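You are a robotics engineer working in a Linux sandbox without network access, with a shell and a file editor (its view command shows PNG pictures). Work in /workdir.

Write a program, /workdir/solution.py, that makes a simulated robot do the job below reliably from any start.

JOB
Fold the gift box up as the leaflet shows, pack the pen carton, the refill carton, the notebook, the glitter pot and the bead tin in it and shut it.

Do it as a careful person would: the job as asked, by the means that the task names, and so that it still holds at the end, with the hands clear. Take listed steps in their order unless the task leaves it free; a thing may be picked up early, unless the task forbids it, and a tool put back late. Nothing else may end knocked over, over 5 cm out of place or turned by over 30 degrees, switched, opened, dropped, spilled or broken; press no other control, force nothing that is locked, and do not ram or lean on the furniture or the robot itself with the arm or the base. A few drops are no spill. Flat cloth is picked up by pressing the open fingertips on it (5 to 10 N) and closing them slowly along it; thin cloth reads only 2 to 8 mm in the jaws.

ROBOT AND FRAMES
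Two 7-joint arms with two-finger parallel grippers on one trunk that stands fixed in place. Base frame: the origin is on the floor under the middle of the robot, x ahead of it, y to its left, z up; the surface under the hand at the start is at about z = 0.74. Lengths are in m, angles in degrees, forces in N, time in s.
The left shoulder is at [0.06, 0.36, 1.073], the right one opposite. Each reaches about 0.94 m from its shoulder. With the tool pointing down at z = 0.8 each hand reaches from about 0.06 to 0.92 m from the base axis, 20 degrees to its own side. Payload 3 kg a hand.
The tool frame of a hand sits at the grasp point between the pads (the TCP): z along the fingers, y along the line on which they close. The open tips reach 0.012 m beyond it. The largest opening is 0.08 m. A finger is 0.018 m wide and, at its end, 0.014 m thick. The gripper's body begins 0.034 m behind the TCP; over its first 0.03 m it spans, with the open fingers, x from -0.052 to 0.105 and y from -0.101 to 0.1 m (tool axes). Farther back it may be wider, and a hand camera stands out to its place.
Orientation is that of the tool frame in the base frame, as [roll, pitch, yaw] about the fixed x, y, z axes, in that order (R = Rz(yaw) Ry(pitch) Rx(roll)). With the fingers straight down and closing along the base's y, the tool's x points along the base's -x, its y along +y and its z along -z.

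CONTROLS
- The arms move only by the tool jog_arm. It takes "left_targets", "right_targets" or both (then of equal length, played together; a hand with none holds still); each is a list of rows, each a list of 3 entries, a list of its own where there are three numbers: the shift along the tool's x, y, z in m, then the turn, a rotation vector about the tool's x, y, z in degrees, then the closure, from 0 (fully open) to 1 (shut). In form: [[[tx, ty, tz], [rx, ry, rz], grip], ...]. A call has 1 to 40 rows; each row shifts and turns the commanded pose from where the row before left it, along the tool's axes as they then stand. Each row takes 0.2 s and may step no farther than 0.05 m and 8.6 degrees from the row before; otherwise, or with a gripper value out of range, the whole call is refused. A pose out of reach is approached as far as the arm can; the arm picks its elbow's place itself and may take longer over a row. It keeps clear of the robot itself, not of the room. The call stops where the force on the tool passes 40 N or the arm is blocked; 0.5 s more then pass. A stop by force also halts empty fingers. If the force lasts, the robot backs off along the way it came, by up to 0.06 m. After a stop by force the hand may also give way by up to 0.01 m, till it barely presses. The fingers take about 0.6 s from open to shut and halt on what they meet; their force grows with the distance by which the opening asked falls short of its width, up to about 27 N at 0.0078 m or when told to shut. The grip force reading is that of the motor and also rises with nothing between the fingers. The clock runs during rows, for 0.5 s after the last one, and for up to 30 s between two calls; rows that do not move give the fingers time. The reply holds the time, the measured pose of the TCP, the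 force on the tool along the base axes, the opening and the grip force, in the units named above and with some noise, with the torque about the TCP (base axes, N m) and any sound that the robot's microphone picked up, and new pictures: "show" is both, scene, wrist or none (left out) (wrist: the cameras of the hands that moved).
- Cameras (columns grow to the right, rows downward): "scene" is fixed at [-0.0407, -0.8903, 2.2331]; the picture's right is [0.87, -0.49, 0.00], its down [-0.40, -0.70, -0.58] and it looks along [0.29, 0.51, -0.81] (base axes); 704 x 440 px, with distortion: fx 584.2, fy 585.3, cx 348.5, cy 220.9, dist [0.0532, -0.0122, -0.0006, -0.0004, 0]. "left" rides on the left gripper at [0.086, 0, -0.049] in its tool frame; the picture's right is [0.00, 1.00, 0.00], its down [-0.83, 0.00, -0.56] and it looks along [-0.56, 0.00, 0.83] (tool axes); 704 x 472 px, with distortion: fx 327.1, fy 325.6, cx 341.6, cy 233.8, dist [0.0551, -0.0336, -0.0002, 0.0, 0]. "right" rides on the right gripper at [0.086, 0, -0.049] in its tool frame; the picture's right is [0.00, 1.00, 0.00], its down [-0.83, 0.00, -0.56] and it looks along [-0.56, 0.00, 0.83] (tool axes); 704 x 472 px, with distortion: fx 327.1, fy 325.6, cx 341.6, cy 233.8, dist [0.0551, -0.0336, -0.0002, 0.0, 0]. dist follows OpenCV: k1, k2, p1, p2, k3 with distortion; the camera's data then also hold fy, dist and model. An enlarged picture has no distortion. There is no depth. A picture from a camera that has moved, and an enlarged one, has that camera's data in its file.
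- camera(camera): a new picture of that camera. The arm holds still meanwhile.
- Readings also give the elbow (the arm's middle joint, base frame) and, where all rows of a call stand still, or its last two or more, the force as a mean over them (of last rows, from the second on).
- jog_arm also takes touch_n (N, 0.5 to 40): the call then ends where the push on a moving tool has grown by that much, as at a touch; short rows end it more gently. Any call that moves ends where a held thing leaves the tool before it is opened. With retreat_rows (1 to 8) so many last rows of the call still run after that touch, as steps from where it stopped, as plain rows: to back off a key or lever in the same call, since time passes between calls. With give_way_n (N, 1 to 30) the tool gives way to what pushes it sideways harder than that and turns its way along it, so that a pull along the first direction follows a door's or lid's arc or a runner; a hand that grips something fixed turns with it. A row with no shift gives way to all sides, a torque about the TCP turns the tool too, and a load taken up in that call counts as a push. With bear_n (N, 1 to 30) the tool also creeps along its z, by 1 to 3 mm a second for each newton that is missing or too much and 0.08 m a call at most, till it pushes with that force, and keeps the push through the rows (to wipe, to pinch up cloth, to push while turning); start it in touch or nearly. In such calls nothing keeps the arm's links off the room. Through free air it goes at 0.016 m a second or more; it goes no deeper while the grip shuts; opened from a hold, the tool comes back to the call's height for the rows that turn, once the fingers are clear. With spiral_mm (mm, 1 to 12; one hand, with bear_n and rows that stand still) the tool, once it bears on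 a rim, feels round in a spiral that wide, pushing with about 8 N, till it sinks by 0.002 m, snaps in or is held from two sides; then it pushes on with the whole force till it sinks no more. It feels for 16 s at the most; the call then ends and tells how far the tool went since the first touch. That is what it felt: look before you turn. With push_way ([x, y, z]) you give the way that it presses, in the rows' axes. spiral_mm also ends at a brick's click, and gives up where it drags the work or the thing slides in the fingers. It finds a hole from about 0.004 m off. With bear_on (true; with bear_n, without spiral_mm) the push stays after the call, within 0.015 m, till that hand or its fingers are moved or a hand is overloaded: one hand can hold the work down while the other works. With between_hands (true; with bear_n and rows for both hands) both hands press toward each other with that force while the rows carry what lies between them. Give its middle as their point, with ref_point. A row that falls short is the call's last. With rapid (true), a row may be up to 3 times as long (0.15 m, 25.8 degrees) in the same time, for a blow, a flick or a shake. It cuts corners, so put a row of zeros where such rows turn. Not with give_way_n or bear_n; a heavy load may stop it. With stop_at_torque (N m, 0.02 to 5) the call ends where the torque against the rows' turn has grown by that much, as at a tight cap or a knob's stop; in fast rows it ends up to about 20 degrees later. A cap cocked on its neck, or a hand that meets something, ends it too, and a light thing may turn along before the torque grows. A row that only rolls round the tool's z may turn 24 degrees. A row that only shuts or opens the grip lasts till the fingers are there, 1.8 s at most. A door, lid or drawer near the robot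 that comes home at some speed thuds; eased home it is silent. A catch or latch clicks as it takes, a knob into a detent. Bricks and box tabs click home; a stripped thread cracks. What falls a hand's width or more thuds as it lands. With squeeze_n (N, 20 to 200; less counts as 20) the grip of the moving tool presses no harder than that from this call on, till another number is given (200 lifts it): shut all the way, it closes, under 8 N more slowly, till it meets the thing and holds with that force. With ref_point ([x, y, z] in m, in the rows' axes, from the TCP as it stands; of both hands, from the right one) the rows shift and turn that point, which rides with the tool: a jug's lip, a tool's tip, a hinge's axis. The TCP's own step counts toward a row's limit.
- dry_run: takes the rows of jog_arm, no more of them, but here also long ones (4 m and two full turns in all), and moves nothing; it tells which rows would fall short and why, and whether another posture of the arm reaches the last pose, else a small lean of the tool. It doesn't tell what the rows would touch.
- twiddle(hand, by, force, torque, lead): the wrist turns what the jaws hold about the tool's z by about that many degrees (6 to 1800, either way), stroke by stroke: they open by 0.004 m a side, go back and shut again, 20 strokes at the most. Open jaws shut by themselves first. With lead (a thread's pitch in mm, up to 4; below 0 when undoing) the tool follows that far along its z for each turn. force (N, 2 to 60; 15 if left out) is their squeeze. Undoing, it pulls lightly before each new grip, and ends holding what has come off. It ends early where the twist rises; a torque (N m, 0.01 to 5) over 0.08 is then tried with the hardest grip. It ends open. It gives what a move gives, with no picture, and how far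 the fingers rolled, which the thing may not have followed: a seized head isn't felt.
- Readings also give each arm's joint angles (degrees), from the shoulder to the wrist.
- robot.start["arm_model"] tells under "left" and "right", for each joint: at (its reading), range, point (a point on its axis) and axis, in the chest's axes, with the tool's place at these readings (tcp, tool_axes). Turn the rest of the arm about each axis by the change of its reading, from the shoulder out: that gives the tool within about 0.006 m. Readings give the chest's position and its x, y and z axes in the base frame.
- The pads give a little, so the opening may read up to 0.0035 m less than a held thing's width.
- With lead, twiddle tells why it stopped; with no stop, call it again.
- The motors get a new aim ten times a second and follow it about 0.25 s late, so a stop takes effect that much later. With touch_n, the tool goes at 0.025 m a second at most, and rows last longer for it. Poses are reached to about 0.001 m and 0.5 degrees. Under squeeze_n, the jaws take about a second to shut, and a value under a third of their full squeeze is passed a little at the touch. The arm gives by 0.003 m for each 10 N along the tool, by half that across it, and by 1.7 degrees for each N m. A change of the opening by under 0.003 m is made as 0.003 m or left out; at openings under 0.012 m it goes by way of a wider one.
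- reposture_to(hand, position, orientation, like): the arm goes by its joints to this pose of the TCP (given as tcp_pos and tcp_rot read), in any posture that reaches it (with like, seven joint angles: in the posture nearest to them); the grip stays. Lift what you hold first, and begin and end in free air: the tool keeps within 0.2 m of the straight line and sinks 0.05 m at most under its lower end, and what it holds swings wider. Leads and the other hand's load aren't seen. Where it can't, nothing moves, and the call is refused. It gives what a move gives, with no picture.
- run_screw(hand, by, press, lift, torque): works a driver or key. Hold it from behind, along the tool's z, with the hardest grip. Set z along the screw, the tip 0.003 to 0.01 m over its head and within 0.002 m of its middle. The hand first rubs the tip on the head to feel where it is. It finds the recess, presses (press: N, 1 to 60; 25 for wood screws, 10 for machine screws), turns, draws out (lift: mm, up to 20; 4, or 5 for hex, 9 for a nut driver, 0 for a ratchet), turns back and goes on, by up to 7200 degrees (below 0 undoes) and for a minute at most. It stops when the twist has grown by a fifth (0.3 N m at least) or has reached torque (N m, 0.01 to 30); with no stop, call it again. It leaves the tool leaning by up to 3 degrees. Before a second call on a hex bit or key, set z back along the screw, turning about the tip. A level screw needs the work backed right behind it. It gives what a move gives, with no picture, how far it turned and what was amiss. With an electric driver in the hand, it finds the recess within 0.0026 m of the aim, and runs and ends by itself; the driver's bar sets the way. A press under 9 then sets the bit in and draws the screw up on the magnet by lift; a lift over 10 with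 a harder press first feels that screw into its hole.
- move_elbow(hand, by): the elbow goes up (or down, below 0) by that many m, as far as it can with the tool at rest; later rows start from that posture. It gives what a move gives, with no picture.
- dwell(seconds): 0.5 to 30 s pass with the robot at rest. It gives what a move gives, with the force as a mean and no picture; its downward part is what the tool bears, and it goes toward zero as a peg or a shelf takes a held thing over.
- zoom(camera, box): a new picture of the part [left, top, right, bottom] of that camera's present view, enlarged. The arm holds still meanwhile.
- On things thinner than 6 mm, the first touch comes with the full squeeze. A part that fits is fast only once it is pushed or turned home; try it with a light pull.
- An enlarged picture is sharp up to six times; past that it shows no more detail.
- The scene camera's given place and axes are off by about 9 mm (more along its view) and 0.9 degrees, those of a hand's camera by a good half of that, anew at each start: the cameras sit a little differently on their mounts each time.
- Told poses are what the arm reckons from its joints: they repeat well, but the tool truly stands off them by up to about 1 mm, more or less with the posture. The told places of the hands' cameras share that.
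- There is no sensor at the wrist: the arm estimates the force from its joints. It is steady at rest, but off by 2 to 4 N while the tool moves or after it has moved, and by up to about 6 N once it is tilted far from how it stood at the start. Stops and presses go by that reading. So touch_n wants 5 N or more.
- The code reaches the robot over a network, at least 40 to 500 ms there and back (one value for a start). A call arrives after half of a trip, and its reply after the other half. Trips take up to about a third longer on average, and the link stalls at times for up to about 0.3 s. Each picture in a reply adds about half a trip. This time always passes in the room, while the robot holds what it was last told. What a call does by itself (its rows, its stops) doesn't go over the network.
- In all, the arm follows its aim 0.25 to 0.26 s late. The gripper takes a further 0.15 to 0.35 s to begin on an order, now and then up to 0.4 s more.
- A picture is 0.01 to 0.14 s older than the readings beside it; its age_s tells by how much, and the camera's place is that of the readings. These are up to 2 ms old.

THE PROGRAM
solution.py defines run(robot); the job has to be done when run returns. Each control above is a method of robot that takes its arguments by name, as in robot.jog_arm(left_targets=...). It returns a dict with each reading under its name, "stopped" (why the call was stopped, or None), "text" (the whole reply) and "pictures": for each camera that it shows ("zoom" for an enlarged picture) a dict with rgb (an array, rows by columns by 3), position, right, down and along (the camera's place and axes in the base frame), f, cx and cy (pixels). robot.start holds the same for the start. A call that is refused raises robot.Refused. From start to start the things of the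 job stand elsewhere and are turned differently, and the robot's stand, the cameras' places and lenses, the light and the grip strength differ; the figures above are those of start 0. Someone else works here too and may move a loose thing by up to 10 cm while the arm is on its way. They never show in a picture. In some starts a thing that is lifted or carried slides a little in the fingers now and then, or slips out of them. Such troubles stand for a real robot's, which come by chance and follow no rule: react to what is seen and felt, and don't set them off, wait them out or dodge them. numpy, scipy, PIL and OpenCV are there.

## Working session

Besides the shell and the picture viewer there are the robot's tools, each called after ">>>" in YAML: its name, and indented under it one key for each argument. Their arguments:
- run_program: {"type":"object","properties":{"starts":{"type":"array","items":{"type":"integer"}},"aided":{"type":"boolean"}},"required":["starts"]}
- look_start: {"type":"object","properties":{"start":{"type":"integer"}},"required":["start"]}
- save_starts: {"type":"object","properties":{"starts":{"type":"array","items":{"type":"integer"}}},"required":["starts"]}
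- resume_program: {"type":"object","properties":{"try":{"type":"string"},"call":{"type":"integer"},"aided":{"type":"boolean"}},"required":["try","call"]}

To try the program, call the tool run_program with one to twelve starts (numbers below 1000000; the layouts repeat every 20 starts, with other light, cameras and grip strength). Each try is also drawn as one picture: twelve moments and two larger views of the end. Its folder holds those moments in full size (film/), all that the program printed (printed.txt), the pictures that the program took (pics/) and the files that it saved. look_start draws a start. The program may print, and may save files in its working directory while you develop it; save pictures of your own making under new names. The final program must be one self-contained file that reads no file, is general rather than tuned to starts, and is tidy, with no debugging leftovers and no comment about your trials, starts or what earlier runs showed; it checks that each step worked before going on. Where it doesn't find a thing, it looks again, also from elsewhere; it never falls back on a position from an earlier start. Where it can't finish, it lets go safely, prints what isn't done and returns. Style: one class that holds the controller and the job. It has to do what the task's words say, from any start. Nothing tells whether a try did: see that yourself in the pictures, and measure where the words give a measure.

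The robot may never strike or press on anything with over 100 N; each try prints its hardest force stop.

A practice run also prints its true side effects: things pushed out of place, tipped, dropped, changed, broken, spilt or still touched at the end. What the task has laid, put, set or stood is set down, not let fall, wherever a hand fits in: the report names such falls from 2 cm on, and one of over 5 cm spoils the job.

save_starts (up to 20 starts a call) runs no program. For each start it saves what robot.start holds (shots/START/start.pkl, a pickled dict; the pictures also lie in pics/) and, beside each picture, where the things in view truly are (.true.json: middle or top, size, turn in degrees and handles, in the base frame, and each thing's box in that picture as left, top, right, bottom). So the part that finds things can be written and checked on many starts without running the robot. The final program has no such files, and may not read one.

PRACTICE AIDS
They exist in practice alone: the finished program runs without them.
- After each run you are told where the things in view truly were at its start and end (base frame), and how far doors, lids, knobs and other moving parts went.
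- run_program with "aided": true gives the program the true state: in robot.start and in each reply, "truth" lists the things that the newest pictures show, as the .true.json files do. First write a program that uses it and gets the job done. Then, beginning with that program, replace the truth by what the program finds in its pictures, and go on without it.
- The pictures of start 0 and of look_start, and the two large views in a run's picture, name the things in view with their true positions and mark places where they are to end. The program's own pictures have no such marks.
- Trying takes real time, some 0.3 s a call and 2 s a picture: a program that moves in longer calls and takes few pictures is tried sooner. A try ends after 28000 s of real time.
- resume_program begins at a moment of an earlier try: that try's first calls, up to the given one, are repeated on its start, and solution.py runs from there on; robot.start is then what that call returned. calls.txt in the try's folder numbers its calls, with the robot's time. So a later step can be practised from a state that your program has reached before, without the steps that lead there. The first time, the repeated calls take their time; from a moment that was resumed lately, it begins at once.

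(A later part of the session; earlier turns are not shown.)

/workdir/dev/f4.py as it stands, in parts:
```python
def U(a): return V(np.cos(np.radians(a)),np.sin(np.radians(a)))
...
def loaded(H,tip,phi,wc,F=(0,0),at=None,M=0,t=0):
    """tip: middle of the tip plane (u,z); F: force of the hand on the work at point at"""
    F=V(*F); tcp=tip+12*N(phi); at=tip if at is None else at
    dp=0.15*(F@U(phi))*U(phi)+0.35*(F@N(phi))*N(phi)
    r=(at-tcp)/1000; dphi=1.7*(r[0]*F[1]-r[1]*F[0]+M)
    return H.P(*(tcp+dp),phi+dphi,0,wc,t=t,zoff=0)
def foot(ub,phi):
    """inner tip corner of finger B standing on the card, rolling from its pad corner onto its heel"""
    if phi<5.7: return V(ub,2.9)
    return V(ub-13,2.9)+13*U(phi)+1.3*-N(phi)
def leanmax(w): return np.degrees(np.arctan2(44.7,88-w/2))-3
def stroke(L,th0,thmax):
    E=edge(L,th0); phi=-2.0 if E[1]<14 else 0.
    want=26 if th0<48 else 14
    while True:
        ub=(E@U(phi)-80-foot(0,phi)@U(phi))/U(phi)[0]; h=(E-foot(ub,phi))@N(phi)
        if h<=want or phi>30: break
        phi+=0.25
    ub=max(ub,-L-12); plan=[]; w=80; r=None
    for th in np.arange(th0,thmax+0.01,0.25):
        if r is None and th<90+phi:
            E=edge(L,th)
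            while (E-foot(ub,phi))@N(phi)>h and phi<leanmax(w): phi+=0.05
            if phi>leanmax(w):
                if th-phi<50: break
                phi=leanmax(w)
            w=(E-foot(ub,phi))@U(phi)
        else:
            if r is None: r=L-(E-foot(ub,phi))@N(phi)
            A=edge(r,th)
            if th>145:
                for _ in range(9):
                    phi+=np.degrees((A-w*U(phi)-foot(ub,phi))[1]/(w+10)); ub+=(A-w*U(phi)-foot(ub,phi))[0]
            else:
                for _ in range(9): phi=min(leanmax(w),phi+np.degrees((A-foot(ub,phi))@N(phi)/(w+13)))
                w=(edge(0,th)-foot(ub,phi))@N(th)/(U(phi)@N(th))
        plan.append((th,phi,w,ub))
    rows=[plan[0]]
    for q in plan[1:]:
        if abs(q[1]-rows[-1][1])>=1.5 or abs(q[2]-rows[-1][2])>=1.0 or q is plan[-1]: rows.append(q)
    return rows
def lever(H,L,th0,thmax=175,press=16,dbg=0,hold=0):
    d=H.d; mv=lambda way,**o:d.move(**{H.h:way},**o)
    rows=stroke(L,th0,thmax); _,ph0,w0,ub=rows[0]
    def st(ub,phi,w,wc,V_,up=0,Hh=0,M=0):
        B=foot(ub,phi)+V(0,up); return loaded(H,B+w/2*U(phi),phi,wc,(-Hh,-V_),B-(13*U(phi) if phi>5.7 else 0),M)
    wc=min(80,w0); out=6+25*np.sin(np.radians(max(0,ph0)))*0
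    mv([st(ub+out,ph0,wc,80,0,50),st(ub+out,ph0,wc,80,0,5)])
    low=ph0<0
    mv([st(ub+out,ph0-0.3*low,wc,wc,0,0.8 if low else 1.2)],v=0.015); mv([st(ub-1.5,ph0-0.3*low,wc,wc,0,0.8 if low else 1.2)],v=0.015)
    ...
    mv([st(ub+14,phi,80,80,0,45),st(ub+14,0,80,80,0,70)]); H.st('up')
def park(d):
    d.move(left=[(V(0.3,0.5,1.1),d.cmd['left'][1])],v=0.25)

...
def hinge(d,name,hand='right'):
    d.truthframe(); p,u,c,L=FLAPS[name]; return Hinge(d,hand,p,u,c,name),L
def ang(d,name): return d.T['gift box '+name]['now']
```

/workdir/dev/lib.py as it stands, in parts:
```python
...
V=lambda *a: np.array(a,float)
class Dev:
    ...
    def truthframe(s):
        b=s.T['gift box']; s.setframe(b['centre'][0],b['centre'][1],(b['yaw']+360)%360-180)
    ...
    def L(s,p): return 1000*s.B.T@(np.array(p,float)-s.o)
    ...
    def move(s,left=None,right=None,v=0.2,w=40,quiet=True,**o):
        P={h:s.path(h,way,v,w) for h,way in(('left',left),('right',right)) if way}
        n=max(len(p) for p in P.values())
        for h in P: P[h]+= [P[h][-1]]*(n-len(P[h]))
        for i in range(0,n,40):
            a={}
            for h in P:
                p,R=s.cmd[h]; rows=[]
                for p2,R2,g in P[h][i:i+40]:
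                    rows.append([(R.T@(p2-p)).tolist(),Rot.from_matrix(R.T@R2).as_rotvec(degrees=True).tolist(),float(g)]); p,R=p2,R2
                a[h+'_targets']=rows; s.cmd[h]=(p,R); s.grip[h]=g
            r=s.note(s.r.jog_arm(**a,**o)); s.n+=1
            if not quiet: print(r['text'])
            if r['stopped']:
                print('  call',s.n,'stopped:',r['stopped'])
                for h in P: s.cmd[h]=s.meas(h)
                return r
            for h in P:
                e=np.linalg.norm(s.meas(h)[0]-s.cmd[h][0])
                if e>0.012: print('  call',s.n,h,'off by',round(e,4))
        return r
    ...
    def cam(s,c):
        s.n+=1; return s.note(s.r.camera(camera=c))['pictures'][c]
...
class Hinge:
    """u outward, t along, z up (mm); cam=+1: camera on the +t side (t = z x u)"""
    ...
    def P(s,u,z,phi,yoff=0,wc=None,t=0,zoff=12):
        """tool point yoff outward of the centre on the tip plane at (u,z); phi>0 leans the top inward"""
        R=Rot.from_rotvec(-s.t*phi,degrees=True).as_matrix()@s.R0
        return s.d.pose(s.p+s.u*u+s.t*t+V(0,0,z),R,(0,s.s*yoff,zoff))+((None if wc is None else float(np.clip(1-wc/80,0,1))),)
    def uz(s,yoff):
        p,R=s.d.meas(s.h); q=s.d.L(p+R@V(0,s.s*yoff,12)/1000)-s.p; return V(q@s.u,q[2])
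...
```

>>> run_program:
  starts: [10,8]
  aided: true

```text
start 10: the program ran to its end; ended at 135 s after 60 calls; force stops 1, the hardest at 40 N; side effects: none; picture: runs/026_start10/film.png
truly, at the start (base frame, m): gift box middle [0.576, -0.201, 0.741], turned 178.0 degrees; pen carton middle [0.607, 0.142, 0.768], turned -171.0 degrees; gift box inside top [0.576, -0.203, 0.743], turned 178.0 degrees; refill carton middle [0.606, 0.2, 0.766], turned -168.0 degrees; notebook middle [0.625, 0.298, 0.766], turned -165.0 degrees; glitter pot middle [0.539, 0.256, 0.767], turned -169.0 degrees; bead tin middle [0.524, 0.329, 0.767], turned -169.0 degrees; gift box left side middle [0.692, -0.205, 0.741], turned to 0.0 degrees (shut 90.0, open 0.0); gift box left front ear middle [0.696, -0.083, 0.741], turned to -0.0 degrees (shut 90.0, open 0.0); gift box front wall middle [0.581, -0.08, 0.741], turned to -0.0 degrees (shut 90.0, open 0.0); gift box wall top middle [0.582, -0.053, 0.741], turned to -0.0 degrees (shut 90.0, open 0.0); gift box inner wall middle [0.582, -0.026, 0.741], turned to 0.0 degrees (shut 90.0, open 0.0); gift box leaflet middle [0.902, -0.201, 0.873], turned -90.0 degrees; gift box left back ear middle [0.688, -0.325, 0.741], turned to 0.0 degrees (shut 90.0, open 0.0); gift box back wall middle [0.572, -0.322, 0.741], turned to -0.0 degrees (shut 90.0, open 0.0); order board middle [0.587, 0.245, 0.749], turned -169.0 degrees
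truly, at the end (base frame, m): gift box middle [0.581, -0.19, 0.742], turned 178.0 degrees; pen carton middle [0.607, 0.142, 0.768], turned -171.0 degrees; gift box inside top [0.581, -0.192, 0.743], turned 178.0 degrees; refill carton middle [0.606, 0.2, 0.766], turned -168.0 degrees; notebook middle [0.625, 0.298, 0.766], turned -165.0 degrees; glitter pot middle [0.539, 0.256, 0.767], turned -169.0 degrees; bead tin middle [0.524, 0.329, 0.767], turned -169.0 degrees; gift box lid flap middle [0.569, -0.537, 0.745], turned to 10.7 degrees (shut 90.0, open 0.0); gift box lid middle [0.573, -0.426, 0.741], turned to 0.1 degrees (shut 90.0, open 0.0); gift box left lid wing middle [0.678, -0.433, 0.744], turned to 8.6 degrees (shut 90.0, open 0.0); gift box right lid wing middle [0.467, -0.426, 0.744], turned to 6.2 degrees (shut 90.0, open 0.0); gift box back wall middle [0.577, -0.311, 0.742], turned to -0.1 degrees (shut 90.0, open 0.0); gift box left back ear middle [0.692, -0.314, 0.744], turned to 0.7 degrees (shut 90.0, open 0.0); gift box right back ear middle [0.461, -0.306, 0.742], turned to 0.3 degrees (shut 90.0, open 0.0); order board middle [0.587, 0.245, 0.749], turned -169.0 degrees; gift box left side middle [0.696, -0.194, 0.744], turned to 6.2 degrees (shut 90.0, open 0.0)
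truly, parts that move: gift box left side turns from 90 (shut) to 0 (open) degrees: 0 at the start, 0 to 6.2 on the way, 6.2 at the end; gift box left front ear turns from 90 (shut) to 0 (open) degrees: -0 at the start, -0 to 0.2 on the way, 0.2 at the end; gift box front wall turns from 90 (shut) to 0 (open) degrees: -0 at the start, -0 to 0.1 on the way, 0 at the end; gift box wall top turns from 90 (shut) to 0 (open) degrees: -0 at the start, -0 to -0 on the way, -0 at the end; gift box inner wall turns from 90 (shut) to 0 (open) degrees: 0 at the start, 0 to 0 on the way, -0 at the end; gift box left back ear turns from 90 (shut) to 0 (open) degrees: 0 at the start, 0 to 1.1 on the way, 0.7 at the end; gift box back wall turns from 90 (shut) to 0 (open) degrees: -0 at the start, -0.1 to 0.1 on the way, -0.1 at the end; gift box right side turns from 90 (shut) to 0 (open) degrees: 0 at the start, 0 to 0.4 on the way, 0.4 at the end
  call 7 stopped: stopped in row 3 (right hand): the force on the tool passed its limit at 40 N (the readings are from after the stop); the commanded pose is now the measured one
w-0.3 f0 F8,20 | w-3.2 f0 F-1,0 | w-3.1 f6 F5,20 | w-6.9 f0 F2,13 peak 0.2 right side 0.3 [14. -2.  2.]
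w-0.6 f0 F6,14 | w-0.8 f7 F6,14 | w-2.0 f10 F6,14 | w-7.1 f0 F2,13 peak 6.2 left side 6.2 [-11.  -1.   2.]
w-0.3 f0 F9,19 | w-1.1 f6 F6,19 | w-1.9 f12 F8,19 | w-8.0 f0 F2,13 peak 6.1 right lid wing 6.1 [8. 1. 2.]
w-0.3 f0 F5,13 | w-0.6 f6 F4,14 | w-0.8 f13 F5,13 | w-6.9 f0 F-1,12 peak 8.6 left lid wing 8.6 [-6.  1.  2.]
w0.3 f0 F5,14 | w-0.6 f6 F5,14 | w-1.6 f11 F5,14 | w-4.5 f5 F5,13 peak 32.0 lid flap 10.7 [-0. 11.  2.]

start 8: the program ran to its end; ended at 114 s after 60 calls; force stops 4, the hardest at 41 N; side effects: none; picture: runs/026_start8/film.png
truly, at the start (base frame, m): gift box middle [0.529, -0.111, 0.741], turned 164.0 degrees; pen carton middle [0.477, 0.421, 0.768], turned -24.0 degrees; gift box inside top [0.529, -0.113, 0.743], turned 164.0 degrees; refill carton middle [0.446, 0.372, 0.766], turned -22.0 degrees; notebook middle [0.376, 0.3, 0.766], turned -18.0 degrees; glitter pot middle [0.472, 0.288, 0.767], turned -22.0 degrees; bead tin middle [0.443, 0.219, 0.767], turned -22.0 degrees; order board middle [0.437, 0.324, 0.749], turned -22.0 degrees; gift box front wall middle [0.563, 0.005, 0.741], turned to -0.0 degrees (shut 90.0, open 0.0); gift box wall top middle [0.571, 0.031, 0.741], turned to -0.0 degrees (shut 90.0, open 0.0); gift box inner wall middle [0.579, 0.057, 0.741], turned to 0.0 degrees (shut 90.0, open 0.0); gift box left front ear middle [0.675, -0.026, 0.741], turned to -0.0 degrees (shut 90.0, open 0.0); gift box right front ear middle [0.453, 0.039, 0.741], turned to -0.0 degrees (shut 90.0, open 0.0); gift box leaflet middle [0.829, -0.057, 0.873], turned -102.0 degrees; gift box left side middle [0.64, -0.144, 0.741], turned to 0.0 degrees (shut 90.0, open 0.0); gift box right side middle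 [0.418, -0.078, 0.741], turned to 0.0 degrees (shut 90.0, open 0.0)
truly, at the end (base frame, m): gift box middle [0.535, -0.1, 0.742], turned 164.0 degrees; pen carton middle [0.477, 0.421, 0.768], turned -24.0 degrees; refill carton middle [0.446, 0.372, 0.766], turned -22.0 degrees; notebook middle [0.376, 0.3, 0.766], turned -18.0 degrees; glitter pot middle [0.472, 0.288, 0.767], turned -22.0 degrees; bead tin middle [0.443, 0.219, 0.767], turned -22.0 degrees; gift box lid flap middle [0.442, -0.434, 0.746], turned to 12.4 degrees (shut 90.0, open 0.0); gift box lid middle [0.472, -0.328, 0.741], turned to 0.1 degrees (shut 90.0, open 0.0); gift box right lid wing middle [0.369, -0.302, 0.742], turned to 1.3 degrees (shut 90.0, open 0.0); gift box left lid wing middle [0.573, -0.359, 0.743], turned to 4.7 degrees (shut 90.0, open 0.0); gift box back wall middle [0.503, -0.216, 0.742], turned to -0.2 degrees (shut 90.0, open 0.0); order board middle [0.437, 0.324, 0.749], turned -22.0 degrees; gift box right back ear middle [0.392, -0.185, 0.744], turned to 0.2 degrees (shut 90.0, open 0.0); gift box left back ear middle [0.614, -0.247, 0.742], turned to 0.2 degrees (shut 90.0, open 0.0); gift box right side middle [0.424, -0.069, 0.744], turned to 5.0 degrees (shut 90.0, open 0.0); gift box left side middle [0.647, -0.131, 0.742], turned to 0.4 degrees (shut 90.0, open 0.0)
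truly, parts that move: gift box front wall turns from 90 (shut) to 0 (open) degrees: -0 at the start, -0 to 0.1 on the way, 0.1 at the end; gift box wall top turns from 90 (shut) to 0 (open) degrees: -0 at the start, -0 to -0 on the way, -0 at the end; gift box inner wall turns from 90 (shut) to 0 (open) degrees: 0 at the start, 0 to 0 on the way, -0 at the end; gift box left front ear turns from 90 (shut) to 0 (open) degrees: -0 at the start, -0 to 0.1 on the way, 0.1 at the end; gift box right front ear turns from 90 (shut) to 0 (open) degrees: -0 at the start, -0 to -0 on the way, 0 at the end; gift box left side turns from 90 (shut) to 0 (open) degrees: 0 at the start, 0 to 0.4 on the way, 0.4 at the end; gift box right side turns from 90 (shut) to 0 (open) degrees: 0 at the start, 0 to 5 on the way, 5 at the end; gift box right back ear turns from 90 (shut) to 0 (open) degrees: 0 at the start, 0 to 0.2 on the way, 0.2 at the end
w-0.2 f0 F7,18 | w-0.8 f5 F6,17 | w-0.9 f10 F6,17 | w-7.5 f0 F1,14 peak 4.9 right side 4.9 [12.  0.  1.]
  call 20 stopped: stopped in row 1 (right hand): the force on the tool passed its limit at 40 N (the readings are from after the stop); the commanded pose is now the measured one
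w-0.7 f0 F3,12 | w-1.1 f5 F3,11 | w-6.7 f0 F-2,1 | w-7.8 f0 F4,11 peak 0.4 left side 0.4 [-15.  -3.   1.]
  call 31 stopped: stopped in row 1 (right hand): the force on the tool passed its limit at 41 N (the readings are from after the stop); the commanded pose is now the measured one
  call 32 stopped: stopped in row 2 (right hand): the force on the tool passed its limit at 40 N (the readings are from after the stop); the commanded pose is now the measured one
w1.3 f3 F18,34 | w9.1 f2 F2,1 | w-5.8 f0 F1,3 | w-9.1 f0 F7,21 peak 1.9   call 35 stopped: stopped in row 3 (right hand): the force on the tool passed its limit at 40 N (the readings are from after the stop); the commanded pose is now the measured one
right lid wing 1.4 [11.  5.  2.]
w0.3 f0 F3,20 | w0.0 f6 F5,20 | w-0.2 f13 F6,17 | w-7.8 f0 F1,17 peak 4.7 left lid wing 4.7 [-6.  0.  2.]
w0.0 f0 F9,23 | w-0.5 f5 F8,22 | w-0.7 f13 F7,23 | w-3.4 f7 F7,21 peak 33.2 lid flap 12.4 [0. 9. 2.]
```

```bash
cd /workdir; cat dev/f4.py - <<'EOF' | sh dev/mk.sh
def run(robot):
    d=Dev(robot)
    mv=lambda way,**o:d.move(right=way,**o)
    for where,p,z0 in (('table',(0,-420),0.4),('card',(0,0),2.9)):
        d.truthframe(); H=Hinge(d,'right',p,(0,1),1,'lid')
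        def show(t): 
            F=d.B.T@V(*d.last['right_wrist_force']); print(where,t,'u,z',H.uz(0).round(1),'w',round(d.last['right_width']*1000,1),'f',d.last['right_finger_force'],'F',F[1:].round(1),'box',d.L(d.T['gift box']['centre']).round()[1])
        mv([H.P(0,150,0,0,60)]); 
        if where=='card': d.cam('right')
        mv([H.P(0,10,0,0,60)]); show('air')
        mv([H.P(0,z0-4.5,0,0,60)],v=0.01); show('press')
        for u in (3,6,9,3,-3,0): mv([H.P(u,z0-4.5,0,0,60)],v=0.004); show(f'drag {u}')
        mv([H.P(0,5,0,0,60),H.P(0,z0-7,0,0,60)],v=0.01); show('press')
        for k in range(1,6): 
            mv([H.P(0,z0-7,0,0,60-3.1*k)]*3); show(f'wc {60-3.1*k:.1f}')
        mv([H.P(0,20,0,0,44.5)]); show('air'); mv([H.P(0,150,0,0,60)])
EOF
```

```text
(no output)
```

>>> run_program:
  starts: [10]
  aided: true

```text
start 10: the program ran to its end; ended at 68 s after 35 calls; force stops 3, the hardest at 40 N; side effects: none; picture: runs/027_start10/film.png
truly, at the start (base frame, m): gift box middle [0.576, -0.201, 0.741], turned 178.0 degrees; pen carton middle [0.607, 0.142, 0.768], turned -171.0 degrees; gift box inside top [0.576, -0.203, 0.743], turned 178.0 degrees; refill carton middle [0.606, 0.2, 0.766], turned -168.0 degrees; notebook middle [0.625, 0.298, 0.766], turned -165.0 degrees; glitter pot middle [0.539, 0.256, 0.767], turned -169.0 degrees; bead tin middle [0.524, 0.329, 0.767], turned -169.0 degrees; gift box left side middle [0.692, -0.205, 0.741], turned to 0.0 degrees (shut 90.0, open 0.0); gift box left front ear middle [0.696, -0.083, 0.741], turned to -0.0 degrees (shut 90.0, open 0.0); gift box front wall middle [0.581, -0.08, 0.741], turned to -0.0 degrees (shut 90.0, open 0.0); gift box wall top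 middle [0.582, -0.053, 0.741], turned to -0.0 degrees (shut 90.0, open 0.0); gift box inner wall middle [0.582, -0.026, 0.741], turned to 0.0 degrees (shut 90.0, open 0.0); gift box leaflet middle [0.902, -0.201, 0.873], turned -90.0 degrees; gift box left back ear middle [0.688, -0.325, 0.741], turned to 0.0 degrees (shut 90.0, open 0.0); gift box back wall middle [0.572, -0.322, 0.741], turned to -0.0 degrees (shut 90.0, open 0.0); order board middle [0.587, 0.245, 0.749], turned -169.0 degrees
truly, at the end (base frame, m): gift box middle [0.577, -0.2, 0.741], turned 178.0 degrees; pen carton middle [0.607, 0.142, 0.768], turned -171.0 degrees; gift box inside top [0.577, -0.202, 0.743], turned 178.0 degrees; refill carton middle [0.606, 0.2, 0.766], turned -168.0 degrees; notebook middle [0.625, 0.298, 0.766], turned -165.0 degrees; glitter pot middle [0.539, 0.256, 0.767], turned -169.0 degrees; bead tin middle [0.524, 0.329, 0.767], turned -169.0 degrees; gift box right side middle [0.462, -0.197, 0.742], turned to 0.1 degrees (shut 90.0, open 0.0); gift box left side middle [0.693, -0.204, 0.742], turned to 0.1 degrees (shut 90.0, open 0.0); gift box front wall middle [0.581, -0.08, 0.742], turned to 0.0 degrees (shut 90.0, open 0.0); gift box back wall middle [0.574, -0.321, 0.741], turned to 0.0 degrees (shut 90.0, open 0.0); gift box wall top middle [0.582, -0.052, 0.742], turned to -0.0 degrees (shut 90.0, open 0.0); gift box right back ear middle [0.458, -0.317, 0.742], turned to 0.1 degrees (shut 90.0, open 0.0); gift box right front ear middle [0.466, -0.074, 0.742], turned to 0.0 degrees (shut 90.0, open 0.0); gift box left back ear middle [0.689, -0.324, 0.742], turned to 0.1 degrees (shut 90.0, open 0.0); gift box left front ear middle [0.697, -0.082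, 0.742], turned to 0.0 degrees (shut 90.0, open 0.0)
truly, parts that move: gift box left side turns from 90 (shut) to 0 (open) degrees: 0 at the start, 0 to 0.1 on the way, 0.1 at the end; gift box left front ear turns from 90 (shut) to 0 (open) degrees: -0 at the start, -0 to -0 on the way, 0 at the end; gift box front wall turns from 90 (shut) to 0 (open) degrees: -0 at the start, -0 to -0 on the way, 0 at the end; gift box wall top turns from 90 (shut) to 0 (open) degrees: -0 at the start, -0 to -0 on the way, -0 at the end; gift box inner wall turns from 90 (shut) to 0 (open) degrees: 0 at the start, 0 to 0 on the way, 0 at the end; gift box left back ear turns from 90 (shut) to 0 (open) degrees: 0 at the start, 0 to 0.1 on the way, 0.1 at the end; gift box back wall turns from 90 (shut) to 0 (open) degrees: -0 at the start, -0 to -0 on the way, 0 at the end; gift box lid flap turns from 90 (shut) to 0 (open) degrees: 0 at the start, 0 to 0 on the way, 0 at the end
table air u,z [ 0.2 11.3] w 60.1 f 0.0 F [0.5 0.3] box 0.0
table press u,z [-0.   0.4] w 59.9 f 0.2 F [2.  8.5] box 0.0
table drag 3 u,z [0.4 0.5] w 59.2 f 0.1 F [-3.2  7.4] box 0.0
table drag 6 u,z [4.2 0.3] w 59.8 f 0.0 F [-1.5  8.3] box 0.0
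table drag 9 u,z [6.  0.5] w 59.3 f 0.1 F [-0.6  8.9] box 0.0
table drag 3 u,z [2.3 0.5] w 60.1 f 0.0 F [1.3 8. ] box 0.0
table drag -3 u,z [-0.9  0.4] w 60.2 f 0.4 F [4.7 9.3] box 0.0
table drag 0 u,z [-0.9  0.5] w 60.2 f 0.5 F [0.7 8.3] box 0.0
table press u,z [0.4 0.4] w 60.1 f 0.1 F [ 3.6 15. ] box 0.0
table wc 56.9 u,z [-0.7  0.4] w 56.9 f 0.1 F [ 1.2 14.7] box 0.0
  call 12 stopped: stopped in row 2 (right hand): the force on the tool passed its limit at 40 N (the readings are from after the stop); the commanded pose is now the measured one
table wc 53.8 u,z [-1.   0.4] w 53.8 f 0.0 F [1.  2.8] box 0.0
  call 13 stopped: stopped in row 2 (right hand): the force on the tool passed its limit at 40 N (the readings are from after the stop); the commanded pose is now the measured one
table wc 50.7 u,z [-1.2  0.3] w 50.7 f 0.0 F [ 0.5 -0.1] box 0.0
  call 14 stopped: stopped in row 2 (right hand): the force on the tool passed its limit at 40 N (the readings are from after the stop); the commanded pose is now the measured one
table wc 47.6 u,z [-1.3  0.3] w 47.6 f 0.0 F [1.6 0.3] box 0.0
table wc 44.5 u,z [-0.9  0.3] w 44.9 f 0.2 F [ 0.2 12.8] box 0.0
table air u,z [ 0.  19.5] w 44.9 f 0.0 F [ 0.2 -0.7] box 0.0
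card air u,z [ 0.3 10. ] w 59.8 f 0.2 F [0.5 0.8] box 0.0
card press u,z [0.4 3.1] w 59.8 f 0.0 F [-1.8 12. ] box 0.0
card drag 3 u,z [1.8 3. ] w 59.8 f 0.0 F [-4.7 11.8] box 1.0
card drag 6 u,z [4.6 3.3] w 59.7 f 0.1 F [-4.2 11. ] box 3.0
card drag 9 u,z [8.5 3.1] w 59.8 f 0.0 F [-3.2 11.6] box 5.0
card drag 3 u,z [6.  3.5] w 59.5 f 0.0 F [ 3.6 11.1] box 3.0
card drag -3 u,z [-0.4  3.4] w 59.8 f 0.1 F [ 4.3 10.3] box 0.0
card drag 0 u,z [-0.4  3.4] w 59.8 f 0.5 F [-2.1 11.5] box 0.0
card press u,z [0.2 3.2] w 59.8 f 0.0 F [-1.2 16. ] box 0.0
card wc 56.9 u,z [0.7 3.2] w 56.9 f 0.2 F [-0.3 15.7] box 0.0
card wc 53.8 u,z [0.9 3.2] w 55.1 f 2.8 F [-1.2 16.1] box 0.0
card wc 50.7 u,z [0.8 3.2] w 51.7 f 1.1 F [-0.2 15.4] box 0.0
card wc 47.6 u,z [0.7 3.2] w 48.6 f 2.2 F [-1.1 14.9] box 1.0
card wc 44.5 u,z [0.9 3.2] w 45.6 f 2.2 F [-0.8 14.9] box 1.0
card air u,z [ 0.8 19.7] w 44.6 f 0.1 F [ 0.8 -0.4] box 1.0
```

```bash
cd /workdir; head -16 runs/027_start10/printed.txt | cut -c1-120
```

```text
table air u,z [ 0.2 11.3] w 60.1 f 0.0 F [0.5 0.3] box 0.0
table press u,z [-0.   0.4] w 59.9 f 0.2 F [2.  8.5] box 0.0
table drag 3 u,z [0.4 0.5] w 59.2 f 0.1 F [-3.2  7.4] box 0.0
table drag 6 u,z [4.2 0.3] w 59.8 f 0.0 F [-1.5  8.3] box 0.0
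table drag 9 u,z [6.  0.5] w 59.3 f 0.1 F [-0.6  8.9] box 0.0
table drag 3 u,z [2.3 0.5] w 60.1 f 0.0 F [1.3 8. ] box 0.0
table drag -3 u,z [-0.9  0.4] w 60.2 f 0.4 F [4.7 9.3] box 0.0
table drag 0 u,z [-0.9  0.5] w 60.2 f 0.5 F [0.7 8.3] box 0.0
table press u,z [0.4 0.4] w 60.1 f 0.1 F [ 3.6 15. ] box 0.0
table wc 56.9 u,z [-0.7  0.4] w 56.9 f 0.1 F [ 1.2 14.7] box 0.0
  call 12 stopped: stopped in row 2 (right hand): the force on the tool passed its limit at 40 N (the readings are from 
table wc 53.8 u,z [-1.   0.4] w 53.8 f 0.0 F [1.  2.8] box 0.0
  call 13 stopped: stopped in row 2 (right hand): the force on the tool passed its limit at 40 N (the readings are from 
table wc 50.7 u,z [-1.2  0.3] w 50.7 f 0.0 F [ 0.5 -0.1] box 0.0
  call 14 stopped: stopped in row 2 (right hand): the force on the tool passed its limit at 40 N (the readings are from 
table wc 47.6 u,z [-1.3  0.3] w 47.6 f 0.0 F [1.6 0.3] box 0.0
```

```bash
cd /workdir; python - <<'EOF'
s=open('dev/f4.py').read()
a=s.index("def lever("); b=s.index("def park(")
s=s[:a]+'''def lever(H,L,th0,thmax=175,press=26,push=5,dbg=0,hold=0,span=75):
    d=H.d; mv=lambda way,**o:d.move(**{H.h:way},**o)
    rows=stroke(L,th0,thmax,span); _,ph0,w0,ub=rows[0]; fix=V(0,0,0); log=[]
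    def st(ub,phi,w,wc,V_,up=0,Hh=0,M=0):
        B=foot(ub,phi)+V(0,up)+fix[:2]; return loaded(H,B+w/2*U(phi),phi+fix[2],wc,(-Hh,-V_),B-(13*U(phi) if phi>5.7 else 0),M)
    def feel():
        F=d.B.T@V(*d.last[H.h+'_wrist_force'])-F0; w=d.last[H.h+'_width']*1000; A,B=H.uz(w/2),H.uz(-w/2)
        return F@H.u,F[2],w,np.degrees(np.arctan2(A[1]-B[1],A[0]-B[0]))
    def note(t): 
        h,v,w,p=feel(); log.append(f"{t} w{w:.1f} f{d.last[H.h+'_finger_force']:.0f} F{h:.0f},{v:.0f} p{p:.1f} a{ang(d,H.name)}")
    mv([st(ub-0.5,ph0,w0+5,w0+5,0,50),st(ub-0.5,ph0,w0+5,w0+5,0,6)])
    F0=d.B.T@V(*d.last[H.h+'_wrist_force'])
    mv([st(ub-0.5,ph0+0.3,w0+5,w0+5,6)],v=0.015)
    wc=w0-0.7
    mv([st(ub-0.5,ph0+0.3,w0+5,wc,6),st(ub-0.5,ph0+0.3,w0+2,wc,6),st(ub-0.5,ph0+0.3,w0,wc,6),st(ub-0.5,ph0+0.3,w0,wc,6)]); note('met')
    w=feel()[2]; off=w-w0; fix[0]=H.uz(-w/2)[0]-foot(ub,ph0)[0]
    mv([st(ub,ph0+0.4,w,wc,press*0.8)],v=0.015)
    for k in range(3):
        h,v,w,p=feel()
        if k==0: h+=push; v+=press*0.2; p-=0.4
        elif abs(h-push)<2 and abs(v-press)<3 and abs(p-ph0)<0.15: break
        fix+=V((h-push)*0.15,(v-press)*0.3,(ph0-p)*0.9)
        mv([st(ub,ph0,w0+off,wc,press,Hh=push)]*2)
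    note('press')
    while feel()[2]-wc<3.3 and wc>w0-9:
        wc-=3.1; mv([st(ub,ph0,w0+off-0.4,wc,press,Hh=push)]*3); note('step')
    off=feel()[2]-w0
    way=[]; nxt=th0+dbg; done=[]
    for i,(th,phi,w,ub) in enumerate(rows):
        w+=off; M=0.07+0.0017*th
        need=np.interp(th-phi,[25,45,90,120],[3.3,0,-1,0.5])
        if rows[min(i+1,len(rows)-1)][2]+off-wc<need: wc-=3.1
        way.append(st(ub,phi,w,wc,press,Hh=np.interp(th,[90,140],[push,0]),M=M+np.interp(th,[100,160],[0,-0.5])))
        done.append((th,way[-1]))
        if dbg and th>=nxt or i==len(rows)-1:
            r=mv(way,v=0.1,w=20); way=[]; nxt+=dbg
            note(f'[{th:.0f} w{w:.1f}]')
            if r['stopped']: break
    if hold: d.note(d.r.dwell(seconds=hold))
    rest=max(0.6*(th-14),th0); k=min(i for i,q in enumerate(rows) if q[0]>=min(th,rest+8))
    back=[q[1] for q in done[k:]][::-2]
    th,phi,w,ub=rows[k]; w+=off; wc=80*(1-done[k][1][2])
    mv(back+[done[k][1],st(ub,phi,w,wc,3)],v=0.1,w=25)
    w2=min(80,w+24)
    mv([st(ub,phi,w,w2,0,1),st(ub,phi,(w+w2)/2,w2,0,2),st(ub,phi,w2,w2,0,3),st(ub+3,phi,w2,w2,0,10)],v=0.1)
    mv([st(ub+14,phi,80,80,0,45),st(ub+14,0,80,80,0,70)])
    print(H.name,th0,'->',ang(d,H.name),d.L(d.T['gift box']['centre']).round()[:2],' | '.join(log))
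'''+s[b:]
s=s.replace("def stroke(L,th0,thmax):","def stroke(L,th0,thmax,span=75):").replace("phi=-2.0 if E[1]<14 else 0.","phi=-np.degrees(1.7/span) if E[1]<12 else 0.").replace("(E@U(phi)-80-","(E@U(phi)-span-").replace("plan=[]; w=80;","plan=[]; w=span;")
open('dev/f4.py','w').write(s)
EOF
cat dev/f4.py - <<'EOF' | sh dev/mk.sh
def run(robot):
    d=Dev(robot)
    for name in ('right side','left side','right lid wing','left lid wing','lid flap'):
        H,L=hinge(d,name)
        d.move(right=[H.P(-30,170,0)]); d.cam('right')
        H,L=hinge(d,name)
        lever(H,L,0,thmax=60,dbg=25)
        d.move(right=[H.P(-30,170,0)])
EOF
```

```text
(no output)
```

>>> run_program:
  starts: [10,8]
  aided: true

```text
start 10: the program ran to its end; ended at 183 s after 89 calls; force stops 0; side effects: none; picture: runs/028_start10/film.png
truly, at the start (base frame, m): gift box middle [0.576, -0.201, 0.741], turned 178.0 degrees; pen carton middle [0.607, 0.142, 0.768], turned -171.0 degrees; gift box inside top [0.576, -0.203, 0.743], turned 178.0 degrees; refill carton middle [0.606, 0.2, 0.766], turned -168.0 degrees; notebook middle [0.625, 0.298, 0.766], turned -165.0 degrees; glitter pot middle [0.539, 0.256, 0.767], turned -169.0 degrees; bead tin middle [0.524, 0.329, 0.767], turned -169.0 degrees; gift box left side middle [0.692, -0.205, 0.741], turned to 0.0 degrees (shut 90.0, open 0.0); gift box left front ear middle [0.696, -0.083, 0.741], turned to -0.0 degrees (shut 90.0, open 0.0); gift box front wall middle [0.581, -0.08, 0.741], turned to -0.0 degrees (shut 90.0, open 0.0); gift box wall top middle [0.582, -0.053, 0.741], turned to -0.0 degrees (shut 90.0, open 0.0); gift box inner wall middle [0.582, -0.026, 0.741], turned to 0.0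 degrees (shut 90.0, open 0.0); gift box leaflet middle [0.902, -0.201, 0.873], turned -90.0 degrees; gift box left back ear middle [0.688, -0.325, 0.741], turned to 0.0 degrees (shut 90.0, open 0.0); gift box back wall middle [0.572, -0.322, 0.741], turned to -0.0 degrees (shut 90.0, open 0.0); order board middle [0.587, 0.245, 0.749], turned -169.0 degrees
truly, at the end (base frame, m): gift box middle [0.579, -0.196, 0.742], turned 178.0 degrees; pen carton middle [0.607, 0.142, 0.768], turned -171.0 degrees; gift box inside top [0.579, -0.198, 0.743], turned 178.0 degrees; refill carton middle [0.606, 0.2, 0.766], turned -168.0 degrees; notebook middle [0.625, 0.298, 0.766], turned -165.0 degrees; glitter pot middle [0.539, 0.256, 0.767], turned -169.0 degrees; bead tin middle [0.524, 0.329, 0.767], turned -169.0 degrees; gift box lid flap middle [0.564, -0.542, 0.749], turned to 22.0 degrees (shut 90.0, open 0.0); gift box lid middle [0.569, -0.432, 0.741], turned to 0.1 degrees (shut 90.0, open 0.0); gift box right lid wing middle [0.465, -0.431, 0.75], turned to 27.9 degrees (shut 90.0, open 0.0); gift box left lid wing middle [0.673, -0.44, 0.747], turned to 16.8 degrees (shut 90.0, open 0.0); gift box back wall middle [0.574, -0.317, 0.742], turned to -0.1 degrees (shut 90.0, open 0.0); gift box right back ear middle [0.46, -0.311, 0.751], turned to 0.0 degrees (shut 90.0, open 0.0); gift box left back ear middle [0.689, -0.321, 0.742], turned to 0.3 degrees (shut 90.0, open 0.0); order board middle [0.587, 0.245, 0.749], turned -169.0 degrees; gift box right side middle [0.465, -0.191, 0.751], turned to 23.5 degrees (shut 90.0, open 0.0)
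truly, parts that move: gift box left side turns from 90 (shut) to 0 (open) degrees: 0 at the start, 0 to 0.3 on the way, 0.2 at the end; gift box left front ear turns from 90 (shut) to 0 (open) degrees: -0 at the start, -0 to 0.2 on the way, 0.2 at the end; gift box front wall turns from 90 (shut) to 0 (open) degrees: -0 at the start, -0 to 0.2 on the way, 0.2 at the end; gift box wall top turns from 90 (shut) to 0 (open) degrees: -0 at the start, -0 to -0 on the way, -0 at the end; gift box inner wall turns from 90 (shut) to 0 (open) degrees: 0 at the start, 0 to 0 on the way, -0 at the end; gift box left back ear turns from 90 (shut) to 0 (open) degrees: 0 at the start, 0 to 0.3 on the way, 0.3 at the end; gift box back wall turns from 90 (shut) to 0 (open) degrees: -0 at the start, -0.1 to 0.1 on the way, -0.1 at the end; gift box right side turns from 90 (shut) to 0 (open) degrees: 0 at the start, 0 to 49.6 on the way, 23.5 at the end
right side 0 -> 23.6 [ 7. -1.] met w74.7 f0 F2,6 p-0.9 a0.0 | press w74.6 f0 F7,26 p-1.6 a0.0 | step w74.4 f7 F6,26 p-1.5 a0.1 | step w74.4 f15 F6,26 p-1.6 a0.0 | [27 w71.9] w72.0 f10 F5,23 p13.7 a25.3 | [52 w65.6] w61.2 f7 F6,25 p28.5 a49.6 | [60 w62.5] w55.6 f0 F2,20 p33.1 a23.6
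  call 26 right off by 0.0128
  call 27 right off by 0.0143
  call 28 right off by 0.0142
  call 29 right off by 0.0123
left side 0 -> 0.2 [-3. -0.] met w74.7 f0 F0,4 p-0.5 a0.1 | press w74.7 f0 F1,23 p-1.0 a0.3 | step w74.5 f8 F0,25 p-1.2 a0.1 | [27 w72.0] w67.7 f0 F-3,20 p14.5 a0.1 | [52 w65.7] w59.4 f0 F-3,20 p28.3 a0.2 | [60 w62.6] w58.5 f0 F-1,20 p33.0 a0.2
right lid wing 0 -> 27.9 [3. 0.] met w73.8 f0 F1,6 p-0.9 a0.1 | press w73.8 f0 F5,25 p-1.5 a0.1 | step w73.5 f7 F5,25 p-1.6 a0.1 | step w73.5 f12 F5,25 p-1.6 a0.1 | [26 w71.4] w70.6 f14 F5,25 p11.3 a25.4 | [53 w64.4] w62.4 f8 F5,25 p23.7 a52.2 | [60 w61.9] w60.7 f3 F4,25 p26.6 a57.8
  call 61 right off by 0.0132
  call 62 right off by 0.0142
  call 63 right off by 0.0142
  call 64 right off by 0.0143
  call 65 right off by 0.0135
left lid wing 0 -> 16.8 [-4. -0.] met w73.8 f0 F1,3 p-0.8 a0.1 | press w73.8 f0 F1,24 p-1.5 a0.2 | step w73.6 f7 F1,24 p-1.6 a0.2 | step w73.5 f13 F-1,24 p-1.6 a0.2 | [26 w71.4] w69.9 f12 F3,24 p11.2 a24.6 | [53 w64.4] w57.3 f0 F-1,21 p23.5 a16.8 | [60 w61.9] w56.7 f0 F2,21 p27.1 a16.8
  call 80 right off by 0.0122
  call 81 right off by 0.0122
  call 82 right off by 0.0123
lid flap 0 -> 22.0 [-0.  6.] met w73.6 f0 F3,5 p-0.8 a0.2 | press w73.6 f0 F3,24 p-1.4 a0.2 | step w73.2 f6 F2,25 p-1.4 a0.2 | step w73.1 f13 F3,25 p-1.4 a0.3 | [25 w71.0] w69.0 f10 F3,22 p11.3 a24.6 | [52 w64.3] w60.5 f5 F6,27 p24.2 a50.0 | [60 w61.5] w55.6 f0 F6,21 p27.2 a22.0

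start 8: the program ran to its end; ended at 147 s after 86 calls; force stops 1, the hardest at 40 N; side effects: none; picture: runs/028_start8/film.png
truly, at the start (base frame, m): gift box middle [0.529, -0.111, 0.741], turned 164.0 degrees; pen carton middle [0.477, 0.421, 0.768], turned -24.0 degrees; gift box inside top [0.529, -0.113, 0.743], turned 164.0 degrees; refill carton middle [0.446, 0.372, 0.766], turned -22.0 degrees; notebook middle [0.376, 0.3, 0.766], turned -18.0 degrees; glitter pot middle [0.472, 0.288, 0.767], turned -22.0 degrees; bead tin middle [0.443, 0.219, 0.767], turned -22.0 degrees; order board middle [0.437, 0.324, 0.749], turned -22.0 degrees; gift box front wall middle [0.563, 0.005, 0.741], turned to -0.0 degrees (shut 90.0, open 0.0); gift box wall top middle [0.571, 0.031, 0.741], turned to -0.0 degrees (shut 90.0, open 0.0); gift box inner wall middle [0.579, 0.057, 0.741], turned to 0.0 degrees (shut 90.0, open 0.0); gift box left front ear middle [0.675, -0.026, 0.741], turned to -0.0 degrees (shut 90.0, open 0.0); gift box right front ear middle [0.453, 0.039, 0.741], turned to -0.0 degrees (shut 90.0, open 0.0); gift box leaflet middle [0.829, -0.057, 0.873], turned -102.0 degrees; gift box left side middle [0.64, -0.144, 0.741], turned to 0.0 degrees (shut 90.0, open 0.0); gift box right side middle [0.418, -0.078, 0.741], turned to 0.0 degrees (shut 90.0, open 0.0)
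truly, at the end (base frame, m): gift box middle [0.533, -0.109, 0.742], turned 164.0 degrees; pen carton middle [0.477, 0.421, 0.768], turned -24.0 degrees; refill carton middle [0.446, 0.372, 0.766], turned -22.0 degrees; notebook middle [0.376, 0.3, 0.766], turned -18.0 degrees; glitter pot middle [0.472, 0.288, 0.767], turned -22.0 degrees; bead tin middle [0.443, 0.219, 0.767], turned -22.0 degrees; gift box lid flap middle [0.436, -0.441, 0.746], turned to 14.1 degrees (shut 90.0, open 0.0); gift box lid middle [0.467, -0.335, 0.741], turned to 0.1 degrees (shut 90.0, open 0.0); gift box right lid wing middle [0.365, -0.309, 0.747], turned to 15.4 degrees (shut 90.0, open 0.0); gift box left lid wing middle [0.567, -0.368, 0.742], turned to 0.3 degrees (shut 90.0, open 0.0); gift box back wall middle [0.499, -0.225, 0.742], turned to -0.1 degrees (shut 90.0, open 0.0); order board middle [0.437, 0.324, 0.749], turned -22.0 degrees; gift box right back ear middle [0.389, -0.191, 0.744], turned to 0.0 degrees (shut 90.0, open 0.0); gift box left back ear middle [0.61, -0.257, 0.742], turned to 0.2 degrees (shut 90.0, open 0.0); gift box right side middle [0.423, -0.076, 0.744], turned to 6.9 degrees (shut 90.0, open 0.0); gift box left side middle [0.644, -0.141, 0.742], turned to 0.1 degrees (shut 90.0, open 0.0)
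truly, parts that move: gift box front wall turns from 90 (shut) to 0 (open) degrees: -0 at the start, -0 to 0.1 on the way, 0.1 at the end; gift box wall top turns from 90 (shut) to 0 (open) degrees: -0 at the start, -0 to -0 on the way, 0 at the end; gift box inner wall turns from 90 (shut) to 0 (open) degrees: 0 at the start, 0 to 0 on the way, 0 at the end; gift box left front ear turns from 90 (shut) to 0 (open) degrees: -0 at the start, -0 to 0.1 on the way, 0.1 at the end; gift box right front ear turns from 90 (shut) to 0 (open) degrees: -0 at the start, -0 to -0 on the way, 0 at the end; gift box left side turns from 90 (shut) to 0 (open) degrees: 0 at the start, 0 to 0.4 on the way, 0.1 at the end; gift box right side turns from 90 (shut) to 0 (open) degrees: 0 at the start, 0 to 25.6 on the way, 6.9 at the end; gift box right back ear turns from 90 (shut) to 0 (open) degrees: 0 at the start, 0 to 0.1 on the way, 0 at the end
right side 0 -> 6.8 [4. 0.] met w74.9 f0 F1,6 p-0.9 a0.0 | press w74.9 f0 F5,24 p-1.3 a0.0 | step w74.6 f6 F5,25 p-1.4 a0.1 | [27 w72.1] w71.7 f8 F4,21 p14.1 a25.6 | [52 w65.8] w56.8 f0 F-1,15 p28.4 a6.8 | [60 w62.7] w56.0 f0 F2,17 p33.2 a6.8
  call 24 right off by 0.0132
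  call 25 right off by 0.0132
  call 26 right off by 0.0134
left side 0 -> 0.1 [-3.  0.] met w73.8 f0 F1,5 p-0.7 a0.2 | press w74.2 f0 F-1,24 p-1.5 a0.2 | step w73.5 f5 F-0,26 p-1.3 a0.2 | step w73.4 f11 F0,27 p-1.2 a0.4 | [27 w70.9] w65.0 f0 F-4,22 p14.2 a0.1 | [52 w64.6] w55.9 f0 F-3,21 p28.3 a0.1 | [60 w61.5] w53.3 f0 F-2,20 p33.0 a0.1
  call 49 stopped: stopped in row 2 (right hand): the force on the tool passed its limit at 40 N (the readings are from after the stop); the commanded pose is now the measured one
right lid wing 0 -> 15.5 [3. 1.] met w74.5 f0 F1,6 p-0.9 a0.1 | press w74.5 f0 F5,25 p-1.3 a0.5 | step w74.2 f6 F7,25 p-1.4 a0.4 | step w74.1 f13 F5,24 p-1.2 a0.8 | [26 w72.0] w71.5 f19 F5,25 p11.2 a25.3 | [53 w65.0] w59.5 f0 F4,22 p23.9 a15.5 | [60 w62.5] w58.7 f0 F4,24 p27.2 a15.5
left lid wing 0 -> 0.3 [-1.  2.] met w74.6 f2 F3,10 p-1.5 a0.5 | press w74.5 f1 F4,26 p-0.9 a1.0 | step w74.3 f6 F3,26 p-1.1 a0.7 | step w74.2 f13 F3,26 p-1.2 a0.6 | [26 w72.1] w67.8 f0 F-2,26 p11.9 a0.2 | [53 w65.1] w59.2 f0 F-0,21 p24.1 a0.2 | [60 w62.6] w58.5 f0 F2,22 p27.1 a0.2
lid flap 0 -> 14.1 [0. 0.] met w74.8 f0 F3,10 p-1.0 a0.3 | press w74.8 f1 F4,25 p-1.5 a0.2 | step w74.5 f6 F4,26 p-1.1 a0.9 | [25 w72.4] w72.1 f7 F2,22 p11.2 a25.3 | [52 w65.7] w59.8 f0 F2,18 p24.0 a14.1 | [60 w62.9] w59.1 f0 F3,20 p27.4 a14.1
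```

```bash
cd /workdir; python - <<'EOF'
s=open('dev/f4.py').read()
s=s.replace("""    while feel()[2]-wc<3.3 and wc>w0-9:
        wc-=3.1; mv([st(ub,ph0,w0+off-0.4,wc,press,Hh=push)]*3); note('step')
""","""    shut=th0<3
    if shut: wc=0; mv([st(ub,ph0,w0+off-0.6,wc,press,Hh=push)]*4,squeeze_n=20); note('shut')
    while feel()[2]-wc<3.3 and wc>w0-9:
        wc-=3.1; mv([st(ub,ph0,w0+off-0.4,wc,press,Hh=push)]*3); note('step')
""").replace("""    th,phi,w,ub=rows[k]; w+=off; wc=80*(1-done[k][1][2])
    mv(back+[done[k][1],st(ub,phi,w,wc,3)],v=0.1,w=25)
""","""    k=min(k,len(done)-1)
    th,phi,w,ub=rows[k]; w+=off; wc=80*(1-done[k][1][2])
    if shut: wc=feel()[2]+1; mv([done[-1][1][:2]+(1-wc/80,)]*3); th,phi,w,ub=rows[len(done)-1]; w+=off; mv([st(ub,phi,w,wc,3)])
    else: mv(back+[done[k][1],st(ub,phi,w,wc,3)],v=0.1,w=25)
""")
open('dev/f4.py','w').write(s)
EOF
sed -i "s/if e>0.012: print/if e>0.02: print/" dev/lib.py
cat dev/f4.py - <<'EOF' | sh dev/mk.sh
def run(robot):
    d=Dev(robot)
    for name in ('right side','left side','right lid wing','left lid wing','lid flap'):
        H,L=hinge(d,name)
        d.move(right=[H.P(-30,170,0)]); d.cam('right')
        H,L=hinge(d,name)
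        lever(H,L,0,thmax=40,dbg=12,press=27)
        d.move(right=[H.P(-30,170,0)])
EOF
```

```text
(no output)
```

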